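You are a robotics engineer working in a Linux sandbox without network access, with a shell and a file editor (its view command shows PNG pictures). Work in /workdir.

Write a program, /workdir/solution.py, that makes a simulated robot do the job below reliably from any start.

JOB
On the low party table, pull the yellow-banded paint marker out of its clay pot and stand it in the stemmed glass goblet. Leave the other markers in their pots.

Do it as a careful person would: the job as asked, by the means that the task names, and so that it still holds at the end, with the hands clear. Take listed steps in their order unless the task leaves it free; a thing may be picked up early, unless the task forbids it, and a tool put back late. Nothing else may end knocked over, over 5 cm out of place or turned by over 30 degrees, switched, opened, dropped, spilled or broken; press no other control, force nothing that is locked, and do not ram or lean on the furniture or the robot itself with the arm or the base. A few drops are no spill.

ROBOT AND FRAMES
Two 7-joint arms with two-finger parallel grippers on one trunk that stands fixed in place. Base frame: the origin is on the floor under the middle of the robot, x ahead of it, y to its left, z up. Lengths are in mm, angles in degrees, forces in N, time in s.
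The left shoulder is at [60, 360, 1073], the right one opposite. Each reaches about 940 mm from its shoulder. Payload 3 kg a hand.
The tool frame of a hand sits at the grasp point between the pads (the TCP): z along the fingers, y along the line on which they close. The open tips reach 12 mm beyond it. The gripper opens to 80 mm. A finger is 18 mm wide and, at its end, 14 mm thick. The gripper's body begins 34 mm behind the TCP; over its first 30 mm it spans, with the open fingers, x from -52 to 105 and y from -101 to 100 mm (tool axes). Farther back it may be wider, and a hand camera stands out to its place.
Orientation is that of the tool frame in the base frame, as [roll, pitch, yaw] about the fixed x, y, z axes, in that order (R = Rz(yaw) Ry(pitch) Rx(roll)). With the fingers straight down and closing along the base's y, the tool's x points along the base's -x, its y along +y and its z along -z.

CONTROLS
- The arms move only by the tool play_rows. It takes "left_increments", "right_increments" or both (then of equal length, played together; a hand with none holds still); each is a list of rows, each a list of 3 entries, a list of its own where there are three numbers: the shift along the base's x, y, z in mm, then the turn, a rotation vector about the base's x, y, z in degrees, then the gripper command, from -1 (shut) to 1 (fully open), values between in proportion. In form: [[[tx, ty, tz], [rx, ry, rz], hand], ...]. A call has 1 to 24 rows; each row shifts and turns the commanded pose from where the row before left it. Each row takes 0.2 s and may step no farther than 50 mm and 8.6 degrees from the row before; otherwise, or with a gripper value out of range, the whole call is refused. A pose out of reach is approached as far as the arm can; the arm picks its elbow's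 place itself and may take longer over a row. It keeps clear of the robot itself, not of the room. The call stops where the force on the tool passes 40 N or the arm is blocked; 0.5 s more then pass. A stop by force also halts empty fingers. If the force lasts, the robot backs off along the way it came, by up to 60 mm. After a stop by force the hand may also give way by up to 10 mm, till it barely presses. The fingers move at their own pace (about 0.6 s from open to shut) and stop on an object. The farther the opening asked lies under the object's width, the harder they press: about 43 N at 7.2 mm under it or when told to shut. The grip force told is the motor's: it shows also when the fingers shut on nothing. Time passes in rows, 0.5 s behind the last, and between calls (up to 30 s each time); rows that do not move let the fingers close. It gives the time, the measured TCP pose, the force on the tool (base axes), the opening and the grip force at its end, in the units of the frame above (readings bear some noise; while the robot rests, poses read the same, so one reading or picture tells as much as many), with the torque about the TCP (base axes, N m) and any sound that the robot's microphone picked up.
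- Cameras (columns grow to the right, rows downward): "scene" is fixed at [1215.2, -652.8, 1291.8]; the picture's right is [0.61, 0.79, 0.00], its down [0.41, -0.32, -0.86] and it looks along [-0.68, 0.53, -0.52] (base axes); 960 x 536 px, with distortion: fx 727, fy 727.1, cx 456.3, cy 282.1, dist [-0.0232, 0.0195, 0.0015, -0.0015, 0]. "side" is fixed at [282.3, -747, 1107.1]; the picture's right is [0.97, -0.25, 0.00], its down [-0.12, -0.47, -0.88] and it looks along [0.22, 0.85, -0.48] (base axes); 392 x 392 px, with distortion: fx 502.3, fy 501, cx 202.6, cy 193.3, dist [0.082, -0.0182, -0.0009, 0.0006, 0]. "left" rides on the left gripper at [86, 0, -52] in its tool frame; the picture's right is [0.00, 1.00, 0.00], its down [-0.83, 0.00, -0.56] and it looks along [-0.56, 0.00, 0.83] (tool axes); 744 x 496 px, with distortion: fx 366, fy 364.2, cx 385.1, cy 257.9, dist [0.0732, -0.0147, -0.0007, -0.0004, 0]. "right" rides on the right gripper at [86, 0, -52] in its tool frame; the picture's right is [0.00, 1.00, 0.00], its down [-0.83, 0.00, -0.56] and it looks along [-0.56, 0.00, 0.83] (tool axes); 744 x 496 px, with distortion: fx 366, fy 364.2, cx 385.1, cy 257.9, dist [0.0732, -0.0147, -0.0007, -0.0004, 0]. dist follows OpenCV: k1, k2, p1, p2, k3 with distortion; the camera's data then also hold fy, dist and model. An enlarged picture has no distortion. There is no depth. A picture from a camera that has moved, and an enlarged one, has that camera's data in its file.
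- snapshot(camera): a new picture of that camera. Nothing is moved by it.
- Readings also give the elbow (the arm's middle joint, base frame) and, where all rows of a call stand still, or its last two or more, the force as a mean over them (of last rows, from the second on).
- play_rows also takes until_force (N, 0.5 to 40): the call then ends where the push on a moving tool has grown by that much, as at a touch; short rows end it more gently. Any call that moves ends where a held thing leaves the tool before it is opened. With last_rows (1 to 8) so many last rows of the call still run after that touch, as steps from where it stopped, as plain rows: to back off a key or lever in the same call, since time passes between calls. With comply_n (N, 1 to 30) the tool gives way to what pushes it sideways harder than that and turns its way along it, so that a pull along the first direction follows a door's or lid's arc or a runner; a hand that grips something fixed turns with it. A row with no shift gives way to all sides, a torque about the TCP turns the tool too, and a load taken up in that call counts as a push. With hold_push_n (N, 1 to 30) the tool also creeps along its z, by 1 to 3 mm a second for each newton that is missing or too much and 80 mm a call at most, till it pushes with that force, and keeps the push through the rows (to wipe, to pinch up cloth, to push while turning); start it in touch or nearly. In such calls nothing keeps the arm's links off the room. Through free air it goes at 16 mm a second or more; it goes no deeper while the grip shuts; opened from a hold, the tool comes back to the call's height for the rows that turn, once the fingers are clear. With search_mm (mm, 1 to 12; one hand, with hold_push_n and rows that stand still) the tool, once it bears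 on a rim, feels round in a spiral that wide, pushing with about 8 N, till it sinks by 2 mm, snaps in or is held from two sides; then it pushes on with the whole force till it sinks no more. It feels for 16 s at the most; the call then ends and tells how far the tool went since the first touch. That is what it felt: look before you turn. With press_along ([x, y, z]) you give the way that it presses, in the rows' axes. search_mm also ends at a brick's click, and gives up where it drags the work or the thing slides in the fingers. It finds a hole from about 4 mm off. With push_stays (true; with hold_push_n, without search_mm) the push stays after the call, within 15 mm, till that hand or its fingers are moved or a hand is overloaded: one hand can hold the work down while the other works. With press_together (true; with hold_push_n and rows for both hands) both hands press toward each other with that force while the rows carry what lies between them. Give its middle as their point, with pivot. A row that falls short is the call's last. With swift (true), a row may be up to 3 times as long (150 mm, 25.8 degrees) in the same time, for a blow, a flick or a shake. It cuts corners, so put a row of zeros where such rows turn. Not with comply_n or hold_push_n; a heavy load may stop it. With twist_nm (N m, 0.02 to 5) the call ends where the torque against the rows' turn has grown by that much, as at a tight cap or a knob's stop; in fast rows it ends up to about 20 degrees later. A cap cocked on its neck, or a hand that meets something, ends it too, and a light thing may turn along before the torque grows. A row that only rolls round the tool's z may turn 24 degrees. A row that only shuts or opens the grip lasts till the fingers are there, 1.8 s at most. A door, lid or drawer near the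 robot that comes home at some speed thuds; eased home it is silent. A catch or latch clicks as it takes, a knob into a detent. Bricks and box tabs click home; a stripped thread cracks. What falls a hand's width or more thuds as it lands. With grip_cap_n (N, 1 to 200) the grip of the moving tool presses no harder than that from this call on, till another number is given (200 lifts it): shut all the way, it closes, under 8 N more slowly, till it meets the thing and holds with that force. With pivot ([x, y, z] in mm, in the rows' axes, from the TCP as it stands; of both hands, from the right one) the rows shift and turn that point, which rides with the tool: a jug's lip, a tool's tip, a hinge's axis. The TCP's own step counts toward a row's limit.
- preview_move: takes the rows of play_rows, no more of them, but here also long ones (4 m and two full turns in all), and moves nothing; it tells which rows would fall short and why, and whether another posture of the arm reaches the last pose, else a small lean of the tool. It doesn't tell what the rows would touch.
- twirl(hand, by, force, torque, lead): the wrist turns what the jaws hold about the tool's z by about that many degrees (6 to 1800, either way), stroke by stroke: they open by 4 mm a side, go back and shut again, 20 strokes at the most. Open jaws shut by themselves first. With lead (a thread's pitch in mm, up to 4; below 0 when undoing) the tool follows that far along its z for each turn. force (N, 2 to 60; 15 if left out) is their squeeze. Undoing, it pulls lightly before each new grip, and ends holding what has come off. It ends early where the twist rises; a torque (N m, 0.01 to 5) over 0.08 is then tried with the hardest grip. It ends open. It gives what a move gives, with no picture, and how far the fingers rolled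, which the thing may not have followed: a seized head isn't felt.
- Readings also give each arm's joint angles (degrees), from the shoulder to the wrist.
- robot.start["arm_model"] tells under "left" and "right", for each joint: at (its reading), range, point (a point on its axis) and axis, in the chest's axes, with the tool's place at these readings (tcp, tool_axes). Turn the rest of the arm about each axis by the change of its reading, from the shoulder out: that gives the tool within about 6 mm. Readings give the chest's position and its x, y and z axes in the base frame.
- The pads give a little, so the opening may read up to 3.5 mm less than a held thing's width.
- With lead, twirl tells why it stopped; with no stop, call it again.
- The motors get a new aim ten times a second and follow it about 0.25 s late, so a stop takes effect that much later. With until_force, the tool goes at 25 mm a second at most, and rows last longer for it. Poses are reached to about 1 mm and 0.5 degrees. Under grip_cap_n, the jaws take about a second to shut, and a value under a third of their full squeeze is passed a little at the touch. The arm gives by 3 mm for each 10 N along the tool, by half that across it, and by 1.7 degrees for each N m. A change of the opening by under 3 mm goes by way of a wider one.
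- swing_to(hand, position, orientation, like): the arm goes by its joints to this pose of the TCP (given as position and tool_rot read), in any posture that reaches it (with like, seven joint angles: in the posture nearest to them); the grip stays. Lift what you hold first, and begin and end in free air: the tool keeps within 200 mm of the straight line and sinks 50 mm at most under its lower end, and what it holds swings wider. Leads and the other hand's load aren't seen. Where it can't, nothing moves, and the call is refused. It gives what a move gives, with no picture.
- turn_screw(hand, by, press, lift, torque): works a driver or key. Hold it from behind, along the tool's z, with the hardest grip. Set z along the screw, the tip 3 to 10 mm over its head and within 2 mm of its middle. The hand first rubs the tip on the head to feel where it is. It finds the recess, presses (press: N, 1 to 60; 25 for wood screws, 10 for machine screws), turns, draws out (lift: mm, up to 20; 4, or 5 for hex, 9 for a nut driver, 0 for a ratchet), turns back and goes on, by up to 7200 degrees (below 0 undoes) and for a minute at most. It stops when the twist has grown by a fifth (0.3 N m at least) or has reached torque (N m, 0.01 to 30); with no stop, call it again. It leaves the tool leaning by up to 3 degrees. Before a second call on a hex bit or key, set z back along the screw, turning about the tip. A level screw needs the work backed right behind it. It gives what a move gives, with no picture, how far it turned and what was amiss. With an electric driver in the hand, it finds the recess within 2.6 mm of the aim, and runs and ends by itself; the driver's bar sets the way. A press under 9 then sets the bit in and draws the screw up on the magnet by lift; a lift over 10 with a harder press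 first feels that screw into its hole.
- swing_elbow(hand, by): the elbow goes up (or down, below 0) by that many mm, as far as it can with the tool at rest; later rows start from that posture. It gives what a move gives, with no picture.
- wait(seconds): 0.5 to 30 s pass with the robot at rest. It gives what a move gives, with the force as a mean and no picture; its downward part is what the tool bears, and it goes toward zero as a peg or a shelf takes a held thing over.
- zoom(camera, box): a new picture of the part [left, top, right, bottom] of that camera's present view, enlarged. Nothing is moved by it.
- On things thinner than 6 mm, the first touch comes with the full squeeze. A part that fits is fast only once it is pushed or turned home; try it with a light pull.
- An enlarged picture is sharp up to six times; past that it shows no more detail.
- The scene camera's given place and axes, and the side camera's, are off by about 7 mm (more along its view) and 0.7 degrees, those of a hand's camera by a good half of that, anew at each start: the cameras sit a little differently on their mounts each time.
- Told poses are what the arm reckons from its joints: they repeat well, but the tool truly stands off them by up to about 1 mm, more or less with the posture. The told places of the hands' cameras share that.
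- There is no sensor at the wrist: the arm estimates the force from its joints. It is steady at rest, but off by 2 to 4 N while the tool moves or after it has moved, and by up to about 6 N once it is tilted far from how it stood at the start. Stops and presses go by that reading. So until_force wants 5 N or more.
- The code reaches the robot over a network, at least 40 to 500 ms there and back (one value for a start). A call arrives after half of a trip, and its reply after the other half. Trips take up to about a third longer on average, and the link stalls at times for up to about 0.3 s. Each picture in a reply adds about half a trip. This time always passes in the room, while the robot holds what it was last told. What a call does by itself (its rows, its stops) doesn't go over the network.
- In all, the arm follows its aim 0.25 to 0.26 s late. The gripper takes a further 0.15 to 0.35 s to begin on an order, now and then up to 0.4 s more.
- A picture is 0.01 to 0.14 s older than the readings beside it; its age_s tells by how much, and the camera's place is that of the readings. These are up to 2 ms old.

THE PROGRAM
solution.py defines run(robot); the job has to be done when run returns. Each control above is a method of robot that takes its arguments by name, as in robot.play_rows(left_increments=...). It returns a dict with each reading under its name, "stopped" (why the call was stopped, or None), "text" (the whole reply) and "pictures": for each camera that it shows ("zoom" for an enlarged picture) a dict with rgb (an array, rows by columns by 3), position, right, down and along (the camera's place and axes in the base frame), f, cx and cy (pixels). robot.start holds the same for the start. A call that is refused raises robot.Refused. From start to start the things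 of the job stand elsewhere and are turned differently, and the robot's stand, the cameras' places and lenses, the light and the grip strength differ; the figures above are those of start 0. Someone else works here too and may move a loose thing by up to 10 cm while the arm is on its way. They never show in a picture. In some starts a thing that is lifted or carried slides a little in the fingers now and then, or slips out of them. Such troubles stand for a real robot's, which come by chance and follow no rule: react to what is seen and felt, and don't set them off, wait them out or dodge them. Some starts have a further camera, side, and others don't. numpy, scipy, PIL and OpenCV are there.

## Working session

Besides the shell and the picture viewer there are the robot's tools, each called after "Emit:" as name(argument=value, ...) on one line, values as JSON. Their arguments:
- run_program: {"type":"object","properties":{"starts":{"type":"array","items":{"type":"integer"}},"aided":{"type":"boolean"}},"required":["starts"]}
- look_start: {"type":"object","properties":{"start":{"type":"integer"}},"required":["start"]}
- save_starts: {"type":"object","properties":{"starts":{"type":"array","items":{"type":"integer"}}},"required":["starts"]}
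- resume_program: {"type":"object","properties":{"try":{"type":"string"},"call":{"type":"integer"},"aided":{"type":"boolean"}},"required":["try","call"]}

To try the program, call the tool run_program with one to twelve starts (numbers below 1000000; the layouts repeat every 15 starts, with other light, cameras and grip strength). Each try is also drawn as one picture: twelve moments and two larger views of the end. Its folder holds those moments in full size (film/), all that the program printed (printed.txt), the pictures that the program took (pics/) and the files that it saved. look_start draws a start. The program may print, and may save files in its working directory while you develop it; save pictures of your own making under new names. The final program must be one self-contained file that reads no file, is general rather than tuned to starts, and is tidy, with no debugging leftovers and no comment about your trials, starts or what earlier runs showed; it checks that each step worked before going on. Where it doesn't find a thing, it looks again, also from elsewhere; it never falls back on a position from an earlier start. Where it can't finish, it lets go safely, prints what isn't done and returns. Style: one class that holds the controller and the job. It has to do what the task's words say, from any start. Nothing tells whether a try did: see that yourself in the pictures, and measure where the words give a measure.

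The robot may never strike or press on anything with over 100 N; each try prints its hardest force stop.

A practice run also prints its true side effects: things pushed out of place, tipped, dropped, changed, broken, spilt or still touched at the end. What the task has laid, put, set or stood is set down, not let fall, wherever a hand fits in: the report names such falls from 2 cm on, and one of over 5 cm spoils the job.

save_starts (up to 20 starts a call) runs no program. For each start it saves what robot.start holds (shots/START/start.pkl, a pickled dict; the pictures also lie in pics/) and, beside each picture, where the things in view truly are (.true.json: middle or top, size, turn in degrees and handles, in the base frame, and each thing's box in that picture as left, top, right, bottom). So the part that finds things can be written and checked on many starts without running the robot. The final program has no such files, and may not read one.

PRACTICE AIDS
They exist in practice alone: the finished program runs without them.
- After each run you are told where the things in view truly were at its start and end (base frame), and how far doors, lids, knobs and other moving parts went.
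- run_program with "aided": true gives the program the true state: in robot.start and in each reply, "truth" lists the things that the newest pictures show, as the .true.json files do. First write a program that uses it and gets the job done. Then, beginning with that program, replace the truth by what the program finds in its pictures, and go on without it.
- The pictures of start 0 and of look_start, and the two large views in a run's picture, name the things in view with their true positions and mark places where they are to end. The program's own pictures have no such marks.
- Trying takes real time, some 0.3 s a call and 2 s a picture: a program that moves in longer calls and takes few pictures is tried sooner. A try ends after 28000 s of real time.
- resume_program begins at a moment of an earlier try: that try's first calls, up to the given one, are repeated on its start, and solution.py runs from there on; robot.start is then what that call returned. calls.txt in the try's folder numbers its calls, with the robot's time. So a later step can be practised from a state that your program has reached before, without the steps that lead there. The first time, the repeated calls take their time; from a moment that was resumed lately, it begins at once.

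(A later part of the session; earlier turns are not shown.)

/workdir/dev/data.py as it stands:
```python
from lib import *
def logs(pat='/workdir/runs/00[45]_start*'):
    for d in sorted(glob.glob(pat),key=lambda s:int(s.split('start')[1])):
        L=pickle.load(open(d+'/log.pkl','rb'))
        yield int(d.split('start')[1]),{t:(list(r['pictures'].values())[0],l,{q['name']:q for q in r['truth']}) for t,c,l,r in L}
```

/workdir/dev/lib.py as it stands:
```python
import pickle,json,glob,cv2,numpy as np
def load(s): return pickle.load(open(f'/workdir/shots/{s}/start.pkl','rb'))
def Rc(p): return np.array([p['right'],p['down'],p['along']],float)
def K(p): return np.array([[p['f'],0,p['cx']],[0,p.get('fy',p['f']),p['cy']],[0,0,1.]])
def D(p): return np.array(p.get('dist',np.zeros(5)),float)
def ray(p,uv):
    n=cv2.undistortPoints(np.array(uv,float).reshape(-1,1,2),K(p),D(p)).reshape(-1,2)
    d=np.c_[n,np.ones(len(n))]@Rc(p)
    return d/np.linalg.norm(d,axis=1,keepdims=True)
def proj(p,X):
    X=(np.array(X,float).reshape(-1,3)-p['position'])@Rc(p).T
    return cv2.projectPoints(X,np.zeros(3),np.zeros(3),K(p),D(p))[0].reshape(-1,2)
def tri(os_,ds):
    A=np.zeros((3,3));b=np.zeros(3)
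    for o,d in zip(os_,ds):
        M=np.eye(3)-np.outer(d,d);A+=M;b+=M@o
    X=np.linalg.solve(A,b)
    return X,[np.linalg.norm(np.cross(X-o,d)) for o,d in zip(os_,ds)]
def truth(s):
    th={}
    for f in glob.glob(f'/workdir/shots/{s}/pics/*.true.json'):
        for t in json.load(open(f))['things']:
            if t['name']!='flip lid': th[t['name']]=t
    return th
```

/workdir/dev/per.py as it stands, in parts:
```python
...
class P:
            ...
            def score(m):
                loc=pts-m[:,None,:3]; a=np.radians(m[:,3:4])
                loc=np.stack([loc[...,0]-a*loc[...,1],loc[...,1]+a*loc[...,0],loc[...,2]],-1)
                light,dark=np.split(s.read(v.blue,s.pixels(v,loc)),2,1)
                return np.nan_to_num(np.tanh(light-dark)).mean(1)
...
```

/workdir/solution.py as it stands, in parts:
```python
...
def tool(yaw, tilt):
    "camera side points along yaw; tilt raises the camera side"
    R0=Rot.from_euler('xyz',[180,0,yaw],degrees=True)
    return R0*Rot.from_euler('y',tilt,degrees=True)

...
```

View /workdir/dev/a.png

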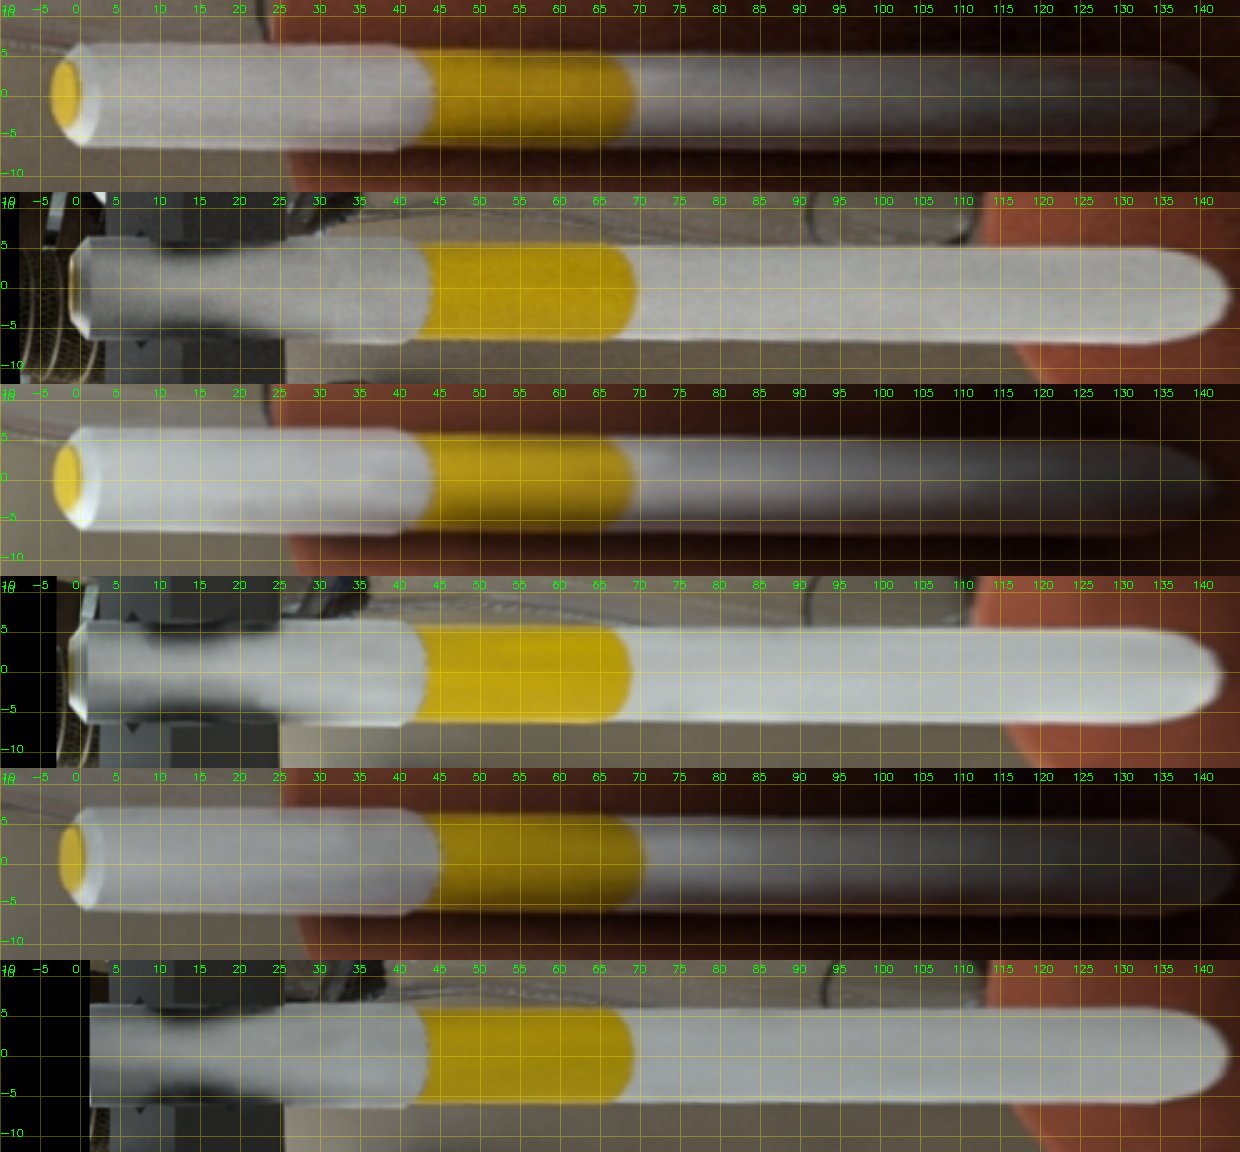

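```bash
cd /workdir/dev
mkdir -p parts; cat > parts/0_head.py <<'EOF'
"""Pull the yellow-banded paint marker out of its clay pot and stand it in the glass goblet.

A hand camera surveys the table and finds the marker, the goblet and whatever stands in the
way. The marker is taken by its cap, carried over the goblet, lowered until it touches the
bottom and let go. Each step is checked; after a setback the table is surveyed again.

Lengths are in mm and angles in degrees, in the base frame unless said otherwise.
"""
from itertools import combinations
from types import SimpleNamespace

import cv2
import numpy as np
from scipy import ndimage
from scipy.spatial.transform import Rotation


class MarkerJob:
    """The controller and the job. A step that goes wrong raises RuntimeError."""

    UP = np.array([0.0, 0.0, 1.0])
    SIDE = {"left": 1, "right": -1}

    # The marker, measured from the yellow dot on its cap.
    LENGTH = 136.0
    BAND = (41.5, 66.0)
    CAP_RADIUS, BODY_RADIUS, DOT_RADIUS = 6.4, 5.8, 4.3

    # The goblet: its rim, the rim's height over the table and over the bottom of the bowl.
    RIM_RADIUS, GOBLET_HEIGHT, BOWL_DEPTH = 42.0, 179.0, 115.0

    # The hand camera in the tool frame: its place, and its right, down and along as rows.
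    CAMERA_PLACE = np.array([86.0, 0.0, -52.0])
    CAMERA_AXES = np.array([[0.0, 1.0, 0.0], [-0.8268, 0.0, -0.5625], [-0.5625, 0.0, 0.8268]])

    # Boxes (x, y and z ranges in the tool frame); a finger's y counts from the face of its pad.
    FINGER_BOXES = (((-9, 9), (0, 14), (-6, 12)), ((-10, 10), (8, 26), (-34, -6)))
    HAND_BOXES = (((-21, 21), (-102, 102), (-110, -34)), ((-52, -21), (-18, 18), (-84, -44)),
                  ((74, 110), (-15, 15), (-84, -46)), ((21, 74), (-8, 8), (-100, -64)),
                  ((-30, 30), (-95, 95), (-150, -110)), ((-45, 45), (-28, 28), (-160, -92)))

    FULL_GAP, GRASP_GAP, RELEASE_GAP = 80.0, 32.0, 22.0
    GRIP_DEPTH = 11.0   # from the end of the cap to the grasp point
    LEAN = 4.0          # the marker is let go leaning this much, so that it settles clear of the hand
    AMPLE = 25.0        # room round the hand beyond which more is no better
    CELL = 4.0          # of the obstacle map
    HIGH = 880.0        # height of the tool when surveying
    ATTEMPTS = 7

    def __init__(self, robot):
        self.robot = robot
        self.now = robot.start
        self.hand = "right"
        self.grip = {"left": 1.0, "right": 1.0}
        self.mount = {}
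        self.rng = np.random.default_rng(0)
        self.focus = np.array([520.0, 0.0])
        self.marker = None
        self.rim = None
        self.room = None
        self.held = None
        self.source = None

    @staticmethod
    def unit(vectors):
        return vectors / (np.linalg.norm(vectors, axis=-1, keepdims=True) + 1e-9)

    def climb(self, score, start, spread, rounds=14, size=140):
        """Maximise score (rows of parameters -> values) near start, by the cross-entropy method."""
        best = mean = np.array(start, float)
        cover = np.diag(np.square(spread).astype(float))
        for _ in range(rounds):
            trials = self.rng.multivariate_normal(mean, cover, size)
            trials[0] = best
            values = score(trials)
            elite = trials[np.argsort(-values)[:size // 7]]
            cover = 0.3 * cover + 0.7 * (elite - mean).T @ (elite - mean) / len(elite)
            best, mean = elite[0], elite.mean(axis=0)
        return best, values.max()

EOF
cat > parts/2_see.py <<'EOF'
    # ---------------------------------------------------------------- pictures

    def look(self):
        """Take a picture with the working hand's camera and work out what is needed from it."""
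        picture = self.robot.snapshot(camera=self.hand)["pictures"][self.hand]
        return self.develop(picture)

    def develop(self, picture):
        rgb = cv2.GaussianBlur(picture["rgb"].astype(np.float32), (0, 0), 0.7) + 4
        red, green, blue = cv2.split(rgb)
        yellow = (np.clip(((np.minimum(red, green) - blue) / (red + 10) - 0.25) / 0.35, 0, 1)
                  * np.clip((green / red - 0.62) / 0.1, 0, 1) * np.clip((1.08 - green / red) / 0.08, 0, 1))
        told = np.array([picture["right"], picture["down"], picture["along"]], float)
        view = SimpleNamespace(
            focal=np.array([picture["f"], picture.get("fy", picture["f"])]),
            centre=np.array([picture["cx"], picture["cy"]]),
            dist=np.array(picture.get("dist", np.zeros(5)), float),
            tcp=self.position(), tool=Rotation.from_matrix(told.T @ self.CAMERA_AXES),
            colour=np.log(rgb), blue=np.log(blue), yellow=yellow)
        if self.hand not in self.mount:
            self.mount[self.hand] = self.calibrate(view)
        shift, roll = self.mount[self.hand][:3], self.mount[self.hand][3]
        view.origin = view.tcp + view.tool.apply(self.CAMERA_PLACE + shift @ self.CAMERA_AXES)
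        view.axes = Rotation.from_euler("z", roll, degrees=True).as_matrix() @ told
        for side in (1, -1):
            for box in self.FINGER_BOXES:
                corners = (self.box_points(box, 100) + [0, self.gap() / 2, 0]) * [1, side, 1]
                outline = cv2.convexHull(self.project(view, view.tcp + view.tool.apply(corners)))
                cv2.fillConvexPoly(view.colour, outline.astype(np.int32), [np.nan] * 3)
        view.red = np.ascontiguousarray(view.colour[..., 0])
        return view

    def calibrate(self, view):
        """Find how the camera sits on its mount (shift, roll) from the edges of the black pads."""
        along, ones = np.linspace(-7, 7, 9), np.ones(9)
        edges = np.r_[np.c_[8.5 * ones, 9 * ones, 3.5 + along], np.c_[along, 8 * ones, -5.2 * ones]]

        def contrast(mounts, reach):
            sides = []
            for offset in (reach, -reach):
                points = edges + [0, self.gap() / 2 + offset, 0]
                points = (np.r_[points, points * [1, -1, 1]] - self.CAMERA_PLACE) @ self.CAMERA_AXES.T
                x, y, z = np.moveaxis(points - mounts[:, None, :3], -1, 0)
                roll = np.radians(mounts[:, 3:])
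                local = np.stack([x - roll * y, y + roll * x, z], axis=-1)
                sides.append(self.read(view.blue, self.pixels(view, local)))
            return np.nan_to_num(np.tanh(sides[0] - sides[1])).mean(axis=1)

        grid = np.mgrid[-10:11, -10:11, -16:17, 0:1].reshape(4, -1).T.astype(float)
        mount = grid[np.argmax(contrast(grid, 1.2))]
        mount, _ = self.climb(lambda mounts: contrast(mounts, 0.8), mount, [1, 1, 1, 0.4])
        mount, fit = self.climb(lambda mounts: contrast(mounts, 0.3), mount, [0.5, 0.5, 0.5, 0.3])
        return mount if fit > 0.25 else np.zeros(4)

    @staticmethod
    def pixels(view, local):
        """Pixels of points given in the camera's own axes."""
        depth = np.maximum(local[..., 2], 1.0)
        x, y = local[..., 0] / depth, local[..., 1] / depth
        k1, k2, p1, p2, k3 = view.dist
        r2 = np.minimum(x * x + y * y, 3.0)
        gain = 1 + r2 * (k1 + r2 * (k2 + r2 * k3))
        u = x * gain + 2 * p1 * x * y + p2 * (r2 + 2 * x * x)
        v = y * gain + p1 * (r2 + 2 * y * y) + 2 * p2 * x * y
        return (np.stack([u, v], axis=-1) * view.focal + view.centre).astype(np.float32)

    def project(self, view, points):
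        return self.pixels(view, (points - view.origin) @ view.axes.T)

    @staticmethod
    def read(layer, pixels):
        """Values of a picture layer at a 2-D array of pixels; NaN where nothing is seen."""
        return cv2.remap(layer, pixels, None, cv2.INTER_LINEAR, borderValue=[np.nan] * 4)

    def step_across(self, view, layer, points, outward, reach):
        """How much a layer drops across the given edge points, from inside to outside."""
        distance = np.linalg.norm(points[:, :1] - view.origin, axis=-1, keepdims=True)
        offset = outward * np.maximum(reach, 1.3 * distance / view.focal[0])
        inside = self.read(layer, self.project(view, points - offset))
        return inside - self.read(layer, self.project(view, points + offset))

    # ---------------------------------------------------------------- the marker

    def marker_match(self, view, poses, reach):
        """How well a picture shows the marker at each pose (its dot, and a point on its axis)."""
        top = poses[:, None, :3]
        axis = self.unit(poses[:, None, 3:] - top)
        sight = self.unit(view.origin - top - self.BAND[0] * axis)
        across = self.unit(np.cross(axis, sight))
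        front = np.cross(across, axis)

        def radial(angles):
            angles = np.radians(angles)[:, None]
            return np.cos(angles) * front + np.sin(angles) * across

        def flanks(layer, first, last, radius):
            outward = radial(np.repeat([90, -90], 6))
            points = top + np.tile(np.linspace(first, last, 6), 2)[:, None] * axis + radius * outward
            return self.step_across(view, layer, points, outward, reach)

        def end(layer, at, way, arc):
            return self.step_across(view, layer, top + at * axis + self.BODY_RADIUS * arc, way * axis, 1.5 * reach)

        ring, arc = radial(np.arange(0, 360, 45)), radial(np.linspace(-45, 45, 5))
        facing = np.sum(self.unit(top - view.origin) * axis, axis=-1, keepdims=True)
        dot = self.step_across(view, view.yellow, top + self.DOT_RADIUS * ring, ring, reach)
        parts = ((0.20, np.tanh(2.5 * flanks(view.blue, 5, self.BAND[0] - 3, self.CAP_RADIUS))),
                 (0.20, np.tanh(2.5 * flanks(view.blue, self.BAND[1] + 4, self.LENGTH - 5, self.BODY_RADIUS))),
                 (0.17, flanks(view.yellow, self.BAND[0] + 3, self.BAND[1] - 3, self.BODY_RADIUS)),
                 (0.11, end(view.yellow, self.BAND[0], -1, arc)),
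                 (0.11, end(view.yellow, self.BAND[1], 1, arc)),
                 (0.06, np.tanh(2.5 * end(view.blue, self.LENGTH, 1, arc * np.sign(facing)))),
                 (0.15, dot * np.clip(5 * facing[..., 0], 0, 1)))
        return sum(weight * np.nan_to_num(part).mean(axis=1) for weight, part in parts)

    def fit_marker(self, views, top, axis, spread):
        """Refine a marker pose; later views count for more when they are nearer."""
        weights = np.array([1 / np.linalg.norm(view.origin - top) for view in views])

        def match(poses, reach):
            return weights @ [self.marker_match(view, poses, reach) for view in views] / weights.sum()

        pose = np.r_[top, top + 60 * axis]
        pose, _ = self.climb(lambda poses: match(poses, 2.5), pose, [spread] * 6, rounds=10)
        pose, _ = self.climb(lambda poses: match(poses, 0.6), pose, [1.2] * 6)
        fits = [self.marker_match(view, pose[None], 2.0)[0] for view in views]
        return SimpleNamespace(top=pose[:3], axis=self.unit(pose[3:] - pose[:3]), fits=fits)

    def yellow_rays(self, view):
        """Directions in which the camera sees yellow spots."""
        _, _, stats, centres = cv2.connectedComponentsWithStats((view.yellow > 0.55).astype(np.uint8))
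        centres = centres[1:][stats[1:, cv2.CC_STAT_AREA] >= 5]
        if not len(centres):
            return np.zeros((0, 3))
        lens = np.c_[np.r_[np.diag(view.focal), [[0, 0]]], np.r_[view.centre, 1]]
        flat = cv2.undistortPoints(centres[:, None], lens, view.dist)[:, 0]
        return self.unit(np.c_[flat, np.ones(len(flat))] @ view.axes)

    def yellow_spots(self, views):
        """Places at which yellow spots of two pictures meet, the yellowest first."""
        spots = []
        for (one, rays), (other, other_rays) in combinations([(v, self.yellow_rays(v)) for v in views], 2):
            base = other.origin - one.origin
            normal = np.cross(rays[:, None], other_rays[None])
            sine = np.linalg.norm(normal, axis=-1) + 1e-9
            distance = np.sum(np.cross(base, other_rays)[None] * normal, axis=-1) / sine ** 2
            meet = (np.abs(normal @ base) / sine < 4) & (sine > 0.1) & (distance > 60)
            spots.extend((one.origin + distance[..., None] * rays[:, None])[meet])
        spots = np.array([spot for spot in spots if spot[2] > self.table() - 15])
        if not len(spots):
            return []
        votes = sum(np.nan_to_num(self.read(view.yellow, self.project(view, spots[None]))[0]) for view in views)
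        kept = []
        for spot in spots[np.argsort(-votes)]:
            if all(np.linalg.norm(spot - other) > 10 for other in kept):
                kept.append(spot)
        return kept[:14]

    def find_marker(self, views):
        """Search for the marker in any attitude, taking each yellow spot as its band or its dot."""
        index = np.arange(1200)
        height = 1 - (2 * index + 1) / len(index)
        axes = np.c_[np.sqrt(1 - height ** 2)[:, None] * np.c_[np.cos(2.4 * index), np.sin(2.4 * index)], height]
        guesses = []
        for spot in self.yellow_spots(views):
            tops = np.r_[spot - np.mean(self.BAND) * axes, spot + 0 * axes]
            poses = np.c_[tops, tops + np.r_[axes, axes]]
            match = sum(self.marker_match(view, poses, 4.0) for view in views)
            guesses.append((match.max(), poses[np.argmax(match)]))
        guesses.sort(key=lambda guess: -guess[0])
        found = [self.fit_marker(views, pose[:3], pose[3:] - pose[:3], 4) for _, pose in guesses[:3]]
        found = [marker for marker in found if np.sort(marker.fits)[-2] > 0.4]
        return max(found, key=lambda marker: sum(marker.fits), default=None)

    # ---------------------------------------------------------------- the goblet

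    def rim_match(self, view, centres, reach):
        """How well a picture shows the goblet's dark rim round each centre, and how much is in view."""
        angles = np.linspace(0, 2 * np.pi, 60, endpoint=False)
        outward = np.c_[np.cos(angles), np.sin(angles), 0 * angles]
        step = self.step_across(view, view.red, centres[:, None] + self.RIM_RADIUS * outward, outward, reach)
        return np.nan_to_num(np.tanh(-3 * step)).mean(axis=1), np.isfinite(step).mean(axis=1)

    def fit_rim(self, views, centre, spread):
        def match(centres, reach):
            return sum(self.rim_match(view, centres, reach)[0] for view in views)

        centre, _ = self.climb(lambda centres: match(centres, 2.5), centre, spread, rounds=8)
        centre, _ = self.climb(lambda centres: match(centres, 0.8), centre, np.minimum(spread, 1.5), rounds=10)
        shown, in_view = np.sum([self.rim_match(view, centre[None], 2.0) for view in views], axis=0)[:, 0]
        return centre, shown / max(in_view, 0.4 * len(views))

    def find_rim(self, views):
        """Sweep level planes for a dark ring as wide as the goblet's rim."""
        cell = 2.5
        x, y = np.mgrid[-19:20, -19:20] * cell
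        radius = np.hypot(x, y) + 1e-9
        ring = np.exp(-0.5 * ((radius - self.RIM_RADIUS) / 2) ** 2)
        ring /= ring.sum()
        guesses = []
        for height in np.arange(470, 720, 7.0):
            plane = self.level_plane(height, cell)
            votes = 0
            for view in views:
                picture = self.read(view.red, self.project(view, plane))
                slope = np.nan_to_num(np.gradient(picture))
                votes = votes + slope / (np.hypot(*slope) + 0.08)
            match = cv2.filter2D(votes[0], -1, ring * x / radius) + cv2.filter2D(votes[1], -1, ring * y / radius)
            guesses.append((match.max(), plane.reshape(-1, 3)[np.argmax(match)]))
        guesses.sort(key=lambda guess: -guess[0])
        fits = [self.fit_rim(views, centre, [3, 3, 5]) for _, centre in guesses[:6]]
        centre, fit = max(fits, key=lambda pair: pair[1])
        return centre if fit > 0.5 else None

    def level_plane(self, height, cell):
        """A grid of points at one height, round the place that is being surveyed."""
        x, y = np.mgrid[-300:300:cell, -360:360:cell]
        return np.stack([x + self.focus[0], y + self.focus[1], height + 0 * x], axis=-1).astype(np.float32)

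    def table(self):
        return self.rim[2] - self.GOBLET_HEIGHT

    @staticmethod
    def box_points(box, spacing):
        """Points on the faces of a box."""
        ticks = [np.linspace(low, high, int((high - low) / spacing) + 2) for low, high in box]
        points = np.stack(np.meshgrid(*ticks), axis=-1).reshape(-1, 3)
        return points[np.any((points == np.array(box)[:, 0]) | (points == np.array(box)[:, 1]), axis=1)]

EOF
cat > t3.py <<'EOF'
from data import *
import time
ns={}
exec(open('parts/0_head.py').read()+open('parts/2_see.py').read()+'''
    def position(self): return np.array(self.now[self.hand+"_position"])
    def gap(self): return self.now[self.hand+"_finger_gap"]
''',ns)
J=ns['MarkerJob']
class R: pass
def job(s):
    r=R(); r.start=load(s); return J(r)
def dev(j,e): j.now=e[1]; return j.develop(e[0])
A=np.array([-0.26*.242,.96*.242,.97])
if __name__=='__main__':
  for s,L in logs():
    j=job(s); V={t:dev(j,L[t]) for t in ('s1','s2','p1','p2','p3','over','up2','up','lifted','in')}
    T=truth(s); g=np.array(T['glass goblet']['centre'])+[0,0,89]; top=np.array(T['yellow-banded paint marker']['centre'])+68*A
    t0=time.time(); j.rim=j.find_rim([V['s1'],V['s2']]); t1=time.time()
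    if j.rim is None: print(s,'no rim'); continue
    m=j.find_marker([V['s1'],V['s2']]); t2=time.time()
    print(s,'rim',(j.rim-g).round(1),round(j.fit_rim([V['s1'],V['s2']],j.rim,[1,1,1])[1],2),*[f'{(c-g)[:2].round(1)} {f:.2f}' for c,f in [j.fit_rim([V[t]],j.rim,[4,4,0]) for t in ('lifted','over','in')]],f'{t1-t0:.1f} {t2-t1:.1f}s')
    if m is None: print('   no marker'); continue
    m2=j.fit_marker([V[t] for t in('s1','s2','p2','p3')],m.top,m.axis,3)
    print('   marker',(m.top-top).round(1),m.axis.round(2),np.round(m.fits,2),(m2.top-top).round(1),m2.axis.round(2),np.round(m2.fits,2))
EOF
python3 t3.py
```

```text
0 rim [-115.7 -180.2  -77.7] 0.53 [-106.8 -191.3] 0.53 [-115.7 -180.2] 0.00 [-115.7 -180.2] 0.00 1.0 0.3s
   marker [ 0.3  0.5 -3.2] [ 0.07 -0.22 -0.97] [0.56 0.53] [-0.6  0.6  0.6] [ 0.07 -0.22 -0.97] [0.54 0.5  0.9  0.92]
1 rim [ -2.9  -2.1 -33.8] 0.69 [-2.6 -9.2] 0.23 [-1.2 -1.8] 0.51 [0.2 0.5] 0.29 1.0 0.2s
   marker [-2.2  0.  -4.3] [ 0.07 -0.23 -0.97] [0.58 0.54] [-0.5  0.2  0.6] [ 0.07 -0.22 -0.97] [0.53 0.5  0.91 0.92]
2 rim [  5.3   1.6 -42.3] 0.78 [-0.1 -0. ] 0.36 [1.4 5.2] 0.58 [ 1.9 -8.1] 0.37 1.0 0.3s
   marker [ 2.9 -0.5 -3.9] [ 0.09 -0.23 -0.97] [0.53 0.51] [ 1.2 -3.2  2.5] [ 0.05 -0.19 -0.98] [0.19 0.28 0.76 0.92]
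3 no rim
4 rim [ -0.6   1.4 -38.7] 0.71 [-1.2 -2.2] 0.38 [-0.4  2.5] 0.50 [0.7 1.4] 0.32 1.0 0.3s
   marker [-1.4  0.5  0. ] [ 0.07 -0.23 -0.97] [0.56 0.53] [-0.4  0.2  0.8] [ 0.06 -0.22 -0.97] [0.55 0.51 0.91 0.93]
5 no rim
6 rim [ -1.9   0.3 -42.2] 0.7 [ 0.1 -3.3] 0.37 [1.5 0.3] 0.56 [ 0.9 -6. ] 0.27 1.2 0.2s
   marker [-3.8 -0.8 -2.9] [ 0.07 -0.23 -0.97] [0.62 0.55] [-0.8 -0.7  0. ] [ 0.07 -0.23 -0.97] [0.36 0.45 0.92 0.94]
7 rim [-219.7  -57.2  -20.4] 0.52 [-242.4  -53.2] 0.14 [-219.7  -57.2] 0.00 [-219.7  -57.2] 0.00 1.2 0.5s
   marker [-1.6 -1.2 -1.9] [ 0.07 -0.23 -0.97] [0.64 0.53] [-0.8 -0.4  0.3] [ 0.07 -0.22 -0.97] [0.6  0.5  0.9  0.92]
8 rim [ -6.3  -3.1 -28.8] 0.67 [-1.5 -8.6] 0.34 [-0.6 -5.6] 0.37 [1.5 3.8] 0.31 1.2 0.2s
   marker [-3.8  1.1 -1.4] [ 0.07 -0.22 -0.97] [0.62 0.55] [-0.6  0.2  0.2] [ 0.07 -0.23 -0.97] [0.34 0.44 0.89 0.92]
9 rim [-221.4  -74.3  -21.7] 0.52 [-208.8  -73.8] 0.09 [-221.4  -74.3] 0.00 [-221.4  -74.3] 0.00 1.1 0.3s
   marker [-1.1 -1.9 -4.4] [ 0.08 -0.23 -0.97] [0.55 0.52] [-1.2 -1.   0.3] [ 0.06 -0.22 -0.97] [0.52 0.51 0.89 0.91]
10 no rim
11 rim [ -1.9   0.4 -40.7] 0.71 [-0.7 -4. ] 0.34 [-1.1  2. ] 0.47 [ 2.2 -9.6] 0.34 1.2 0.2s
   marker [-3.3 -0.4 -1.7] [ 0.06 -0.22 -0.97] [0.61 0.55] [-1.2 -0.3 -0.3] [ 0.07 -0.22 -0.97] [0.47 0.48 0.92 0.92]
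12 rim [-104.9 -195.6  -79.2] 0.52 [ -99.2 -201.8] 0.44 [-104.9 -195.6] 0.00 [-104.9 -195.6] 0.00 0.9 0.2s
   marker [-0.4 -0.3 -2.2] [ 0.08 -0.23 -0.97] [0.6  0.56] [-0.2  0.3  2.1] [ 0.06 -0.22 -0.97] [0.55 0.51 0.91 0.93]
```

```bash
cd /workdir/dev; python3 - <<'EOF'
from t3 import *
rows=[]
for s,L in logs():
    if s not in (4,11): continue
    j=job(s); T=truth(s); g=np.array(T['glass goblet']['centre'])+[0,0,89]
    row=[]
    for t in ('s1','s2','lifted','over','up'):
        v=dev(j,L[t]); x,y=np.mgrid[-60:60:1/3,-60:60:1/3]
        uv=j.project(v,g+np.stack([x,y,0*x],-1)); im=cv2.remap(np.ascontiguousarray(L[t][0]['rgb'][:,:,::-1]),uv,None,cv2.INTER_LINEAR)
        for r in (36,39,42):
            for a in np.arange(0,6.28,.3): cv2.circle(im,(int(180+3*r*np.cos(a)),int(180+3*r*np.sin(a))),1,(0,255,255),-1)
        row.append(im)
    rows.append(np.hstack(row))
cv2.imwrite('a.png',np.vstack(rows))
EOF
```

```text
(no output)
```

View /workdir/dev/a.png

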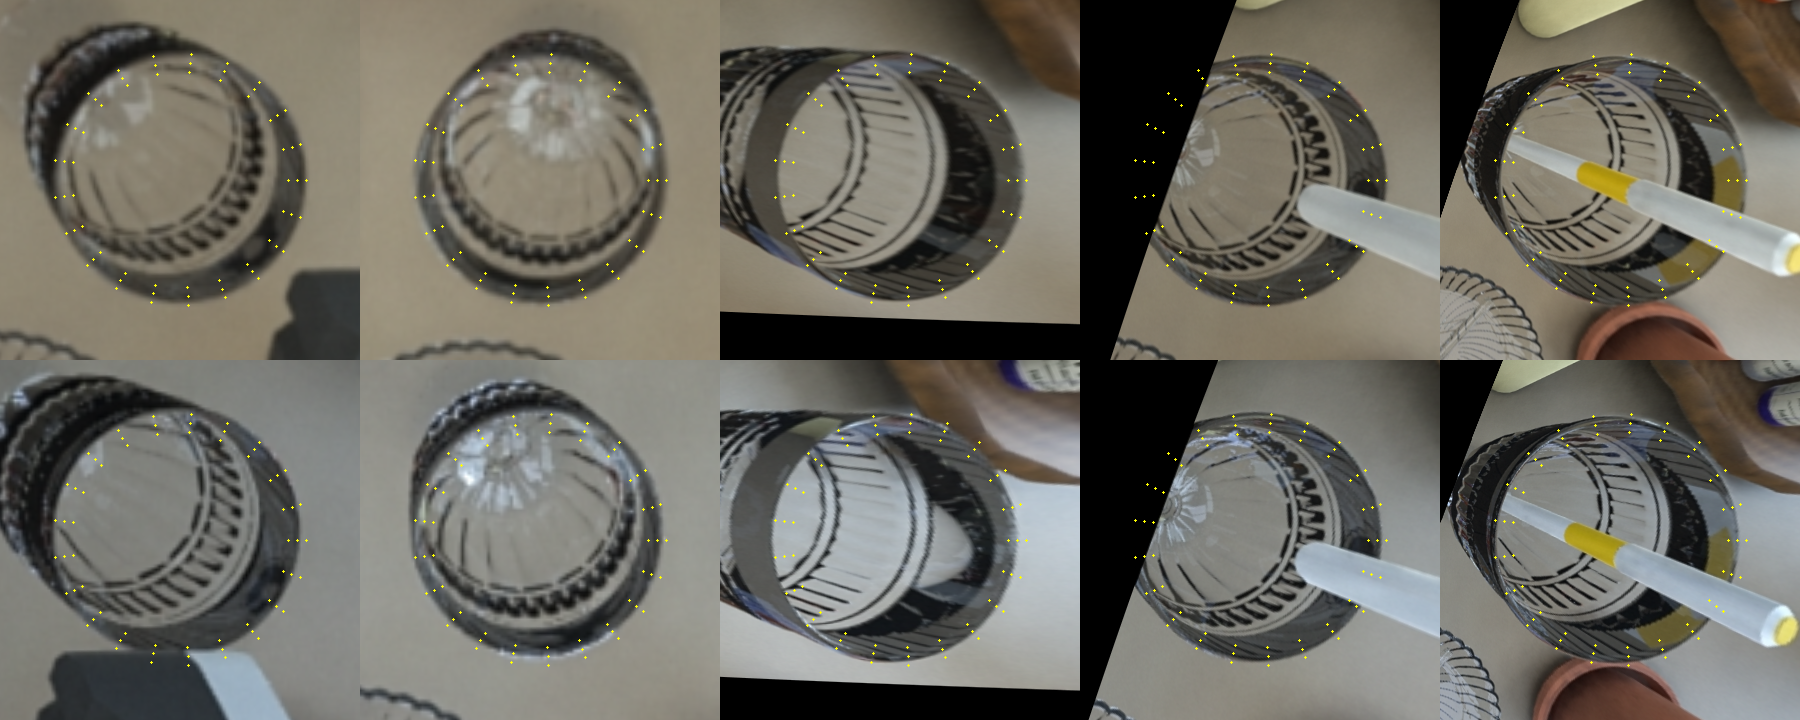

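```bash
cd /workdir/dev; python3 - <<'EOF'
s=open('parts/2_see.py').read()
a=s.index("    def rim_match("); b=s.index("    def fit_rim(")
s=s[:a]+'''    def rim_match(self, view, centres, reach):
        """How well a picture shows the goblet's rim round each centre, and how much is in view.

        The glass looks dark just under the rim: inside the ring on the far side, outside it
        on the near side.
        """
        angles = np.linspace(0, 2 * np.pi, 60, endpoint=False)
        radial = np.c_[np.cos(angles), np.sin(angles), 0 * angles]
        sight = centres[:, None] + self.RIM_RADIUS * radial - view.origin
        far = np.where(np.sum(sight * radial, axis=-1, keepdims=True) > 0, 1, -1)
        points = centres[:, None] + (self.RIM_RADIUS + 0.8 * far) * radial
        step = self.step_across(view, view.red, points, far * radial, reach)
        return np.nan_to_num(np.tanh(-3 * step)).mean(axis=1), np.isfinite(step).mean(axis=1)

'''+s[b:]
a=s.index("    def find_rim("); b=s.index("    def level_plane(")
s=s[:a]+'''    def find_rim(self, views):
        """Sweep level planes for a ring of edges as wide as the goblet's rim."""
        cell = 2.5
        x, y = np.mgrid[-19:20, -19:20] * cell
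        ring = np.exp(-0.5 * ((np.hypot(x, y) - self.RIM_RADIUS) / 2) ** 2 - 2j * np.arctan2(y, x))
        guesses = []
        for height in np.arange(470, 720, 7.0):
            plane = self.level_plane(height, cell)
            votes = 0
            for view in views:
                dx, dy = np.nan_to_num(np.gradient(self.read(view.red, self.project(view, plane))))
                away = plane - view.origin
                size = np.hypot(dx, dy) + 1e-6
                votes = votes + (dx + 1j * dy) ** 2 / (size * (size + 0.08)) * (dx * away[..., 0] + dy * away[..., 1] > 0)
            match = cv2.filter2D(votes.real, -1, ring.real) - cv2.filter2D(votes.imag, -1, ring.imag)
            guesses.append((match.max(), plane.reshape(-1, 3)[np.argmax(match)]))
        guesses.sort(key=lambda guess: -guess[0])
        fits = [self.fit_rim(views, centre, [3, 3, 5]) for _, centre in guesses[:6]]
        centre, fit = max(fits, key=lambda pair: pair[1])
        return centre if fit > 0.5 else None

'''+s[b:]
open('parts/2_see.py','w').write(s)
s=open('parts/0_head.py').read().replace("BOWL_DEPTH = 42.0,","BOWL_DEPTH = 39.8,"); open('parts/0_head.py','w').write(s)
s=open('t3.py').read(); s=s[:s.index("    if m is None")]; open('t3.py','w').write(s)
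EOF
python3 t3.py
```

```text
0 rim [-0.5  0.7  1.3] 0.8 [-1.3 -2.5] 0.72 [0.5 0.7] 0.69 [-0.2 -1.2] 0.64 1.6 0.5s
1 rim [-2.5 -1.3  1.3] 0.83 [-0.6 -3. ] 0.60 [-0.6  0.1] 0.75 [-1.3 -1.1] 0.54 1.5 0.2s
2 rim [ 2.1  0.  -0.1] 0.84 [0.1 0.2] 0.54 [1.4 2.1] 0.72 [-0.8 -0.6] 0.52 1.5 0.5s
3 rim [-2.6 -2.9  0.7] 0.87 [-0.5 -4.2] 0.76 [ 0.1 -0.1] 0.81 [-1.2 -2. ] 0.62 1.6 0.3s
4 rim [-1.7 -0.4  0.9] 0.84 [-1.7 -1.9] 0.88 [0.8 0.7] 0.78 [-0.6 -1.6] 0.62 1.7 0.5s
5 rim [-0.9 -2.2 -0.7] 0.81 [-1.2 -1.4] 0.69 [1.1 2. ] 0.70 [-0.2 -0.4] 0.26 1.7 0.2s
6 rim [-3.6 -1.8 -0.5] 0.83 [-0.3 -4.3] 0.76 [ 0.5 -0.6] 0.75 [-0.1 -1. ] 0.60 1.4 0.2s
7 rim [-3.1 -1.9  2.6] 0.89 [-1.9 -5.9] 0.71 [-1.2 -1.2] 0.79 [-1.7 -2.5] 0.53 1.5 0.4s
8 rim [-4.4 -0.7  2.9] 0.87 [-1.3 -7.3] 0.67 [-1.3 -2.5] 0.79 [-1.7 -2.6] 0.47 1.5 0.3s
9 rim [-0.8 -1.4 -1.6] 0.8 [0.7 0.1] 0.64 [0.9 4. ] 0.57 [-1.1 -1.1] 0.27 1.6 0.4s
10 rim [0.8 0.3 1.3] 0.85 [-2.1 -2.8] 0.71 [-0.3  0.2] 0.74 [-1.2 -2.4] 0.67 1.7 0.2s
11 rim [-4.1 -1.8  0.7] 0.87 [-1.2 -4.5] 0.69 [-0.8 -0.3] 0.79 [-1.2 -2.1] 0.56 1.6 0.2s
12 rim [-0.7 -1.3  1.9] 0.81 [-0.8 -3. ] 0.63 [0.8 1.4] 0.77 [-0.9 -1.6] 0.55 1.7 0.2s
```

```bash
cd /workdir; ls; ls dev dev/parts runs; cat dev/parts/0_head.py
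```

```text
dev
pics
runs
shots
solution.py
start0
dev:
a.png
aided1.py
b.png
base.py
data.py
lib.py
ortho.py
parts
per.py
sc0.png
sc1.png
sc2.png
sc3.png
sheet.py
t2.py
t3.py

dev/parts:
0_head.py
2_see.py

runs:
002_start0
003_start0
004_start0
005_start1
005_start10
005_start11
005_start12
005_start2
005_start3
005_start4
005_start5
005_start6
005_start7
005_start8
005_start9
"""Pull the yellow-banded paint marker out of its clay pot and stand it in the glass goblet.

A hand camera surveys the table and finds the marker, the goblet and whatever stands in the
way. The marker is taken by its cap, carried over the goblet, lowered until it touches the
bottom and let go. Each step is checked; after a setback the table is surveyed again.

Lengths are in mm and angles in degrees, in the base frame unless said otherwise.
"""
from itertools import combinations
from types import SimpleNamespace

import cv2
import numpy as np
from scipy import ndimage
from scipy.spatial.transform import Rotation


class MarkerJob:
    """The controller and the job. A step that goes wrong raises RuntimeError."""

    UP = np.array([0.0, 0.0, 1.0])
    SIDE = {"left": 1, "right": -1}

    # The marker, measured from the yellow dot on its cap.
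    LENGTH = 136.0
    BAND = (41.5, 66.0)
    CAP_RADIUS, BODY_RADIUS, DOT_RADIUS = 6.4, 5.8, 4.3

    # The goblet: its rim, the rim's height over the table and over the bottom of the bowl.
    RIM_RADIUS, GOBLET_HEIGHT, BOWL_DEPTH = 39.8, 179.0, 115.0

    # The hand camera in the tool frame: its place, and its right, down and along as rows.
    CAMERA_PLACE = np.array([86.0, 0.0, -52.0])
    CAMERA_AXES = np.array([[0.0, 1.0, 0.0], [-0.8268, 0.0, -0.5625], [-0.5625, 0.0, 0.8268]])

    # Boxes (x, y and z ranges in the tool frame); a finger's y counts from the face of its pad.
    FINGER_BOXES = (((-9, 9), (0, 14), (-6, 12)), ((-10, 10), (8, 26), (-34, -6)))
    HAND_BOXES = (((-21, 21), (-102, 102), (-110, -34)), ((-52, -21), (-18, 18), (-84, -44)),
                  ((74, 110), (-15, 15), (-84, -46)), ((21, 74), (-8, 8), (-100, -64)),
                  ((-30, 30), (-95, 95), (-150, -110)), ((-45, 45), (-28, 28), (-160, -92)))

    FULL_GAP, GRASP_GAP, RELEASE_GAP = 80.0, 32.0, 22.0
    GRIP_DEPTH = 11.0   # from the end of the cap to the grasp point
    LEAN = 4.0          # the marker is let go leaning this much, so that it settles clear of the hand
    AMPLE = 25.0        # room round the hand beyond which more is no better
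    CELL = 4.0          # of the obstacle map
    HIGH = 880.0        # height of the tool when surveying
    ATTEMPTS = 7

    def __init__(self, robot):
        self.robot = robot
        self.now = robot.start
        self.hand = "right"
        self.grip = {"left": 1.0, "right": 1.0}
        self.mount = {}
        self.rng = np.random.default_rng(0)
        self.focus = np.array([520.0, 0.0])
        self.marker = None
        self.rim = None
        self.room = None
        self.held = None
        self.source = None

    @staticmethod
    def unit(vectors):
        return vectors / (np.linalg.norm(vectors, axis=-1, keepdims=True) + 1e-9)

    def climb(self, score, start, spread, rounds=14, size=140):
        """Maximise score (rows of parameters -> values) near start, by the cross-entropy method."""
        best = mean = np.array(start, float)
        cover = np.diag(np.square(spread).astype(float))
        for _ in range(rounds):
            trials = self.rng.multivariate_normal(mean, cover, size)
            trials[0] = best
            values = score(trials)
            elite = trials[np.argsort(-values)[:size // 7]]
            cover = 0.3 * cover + 0.7 * (elite - mean).T @ (elite - mean) / len(elite)
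            best, mean = elite[0], elite.mean(axis=0)
        return best, values.max()
```

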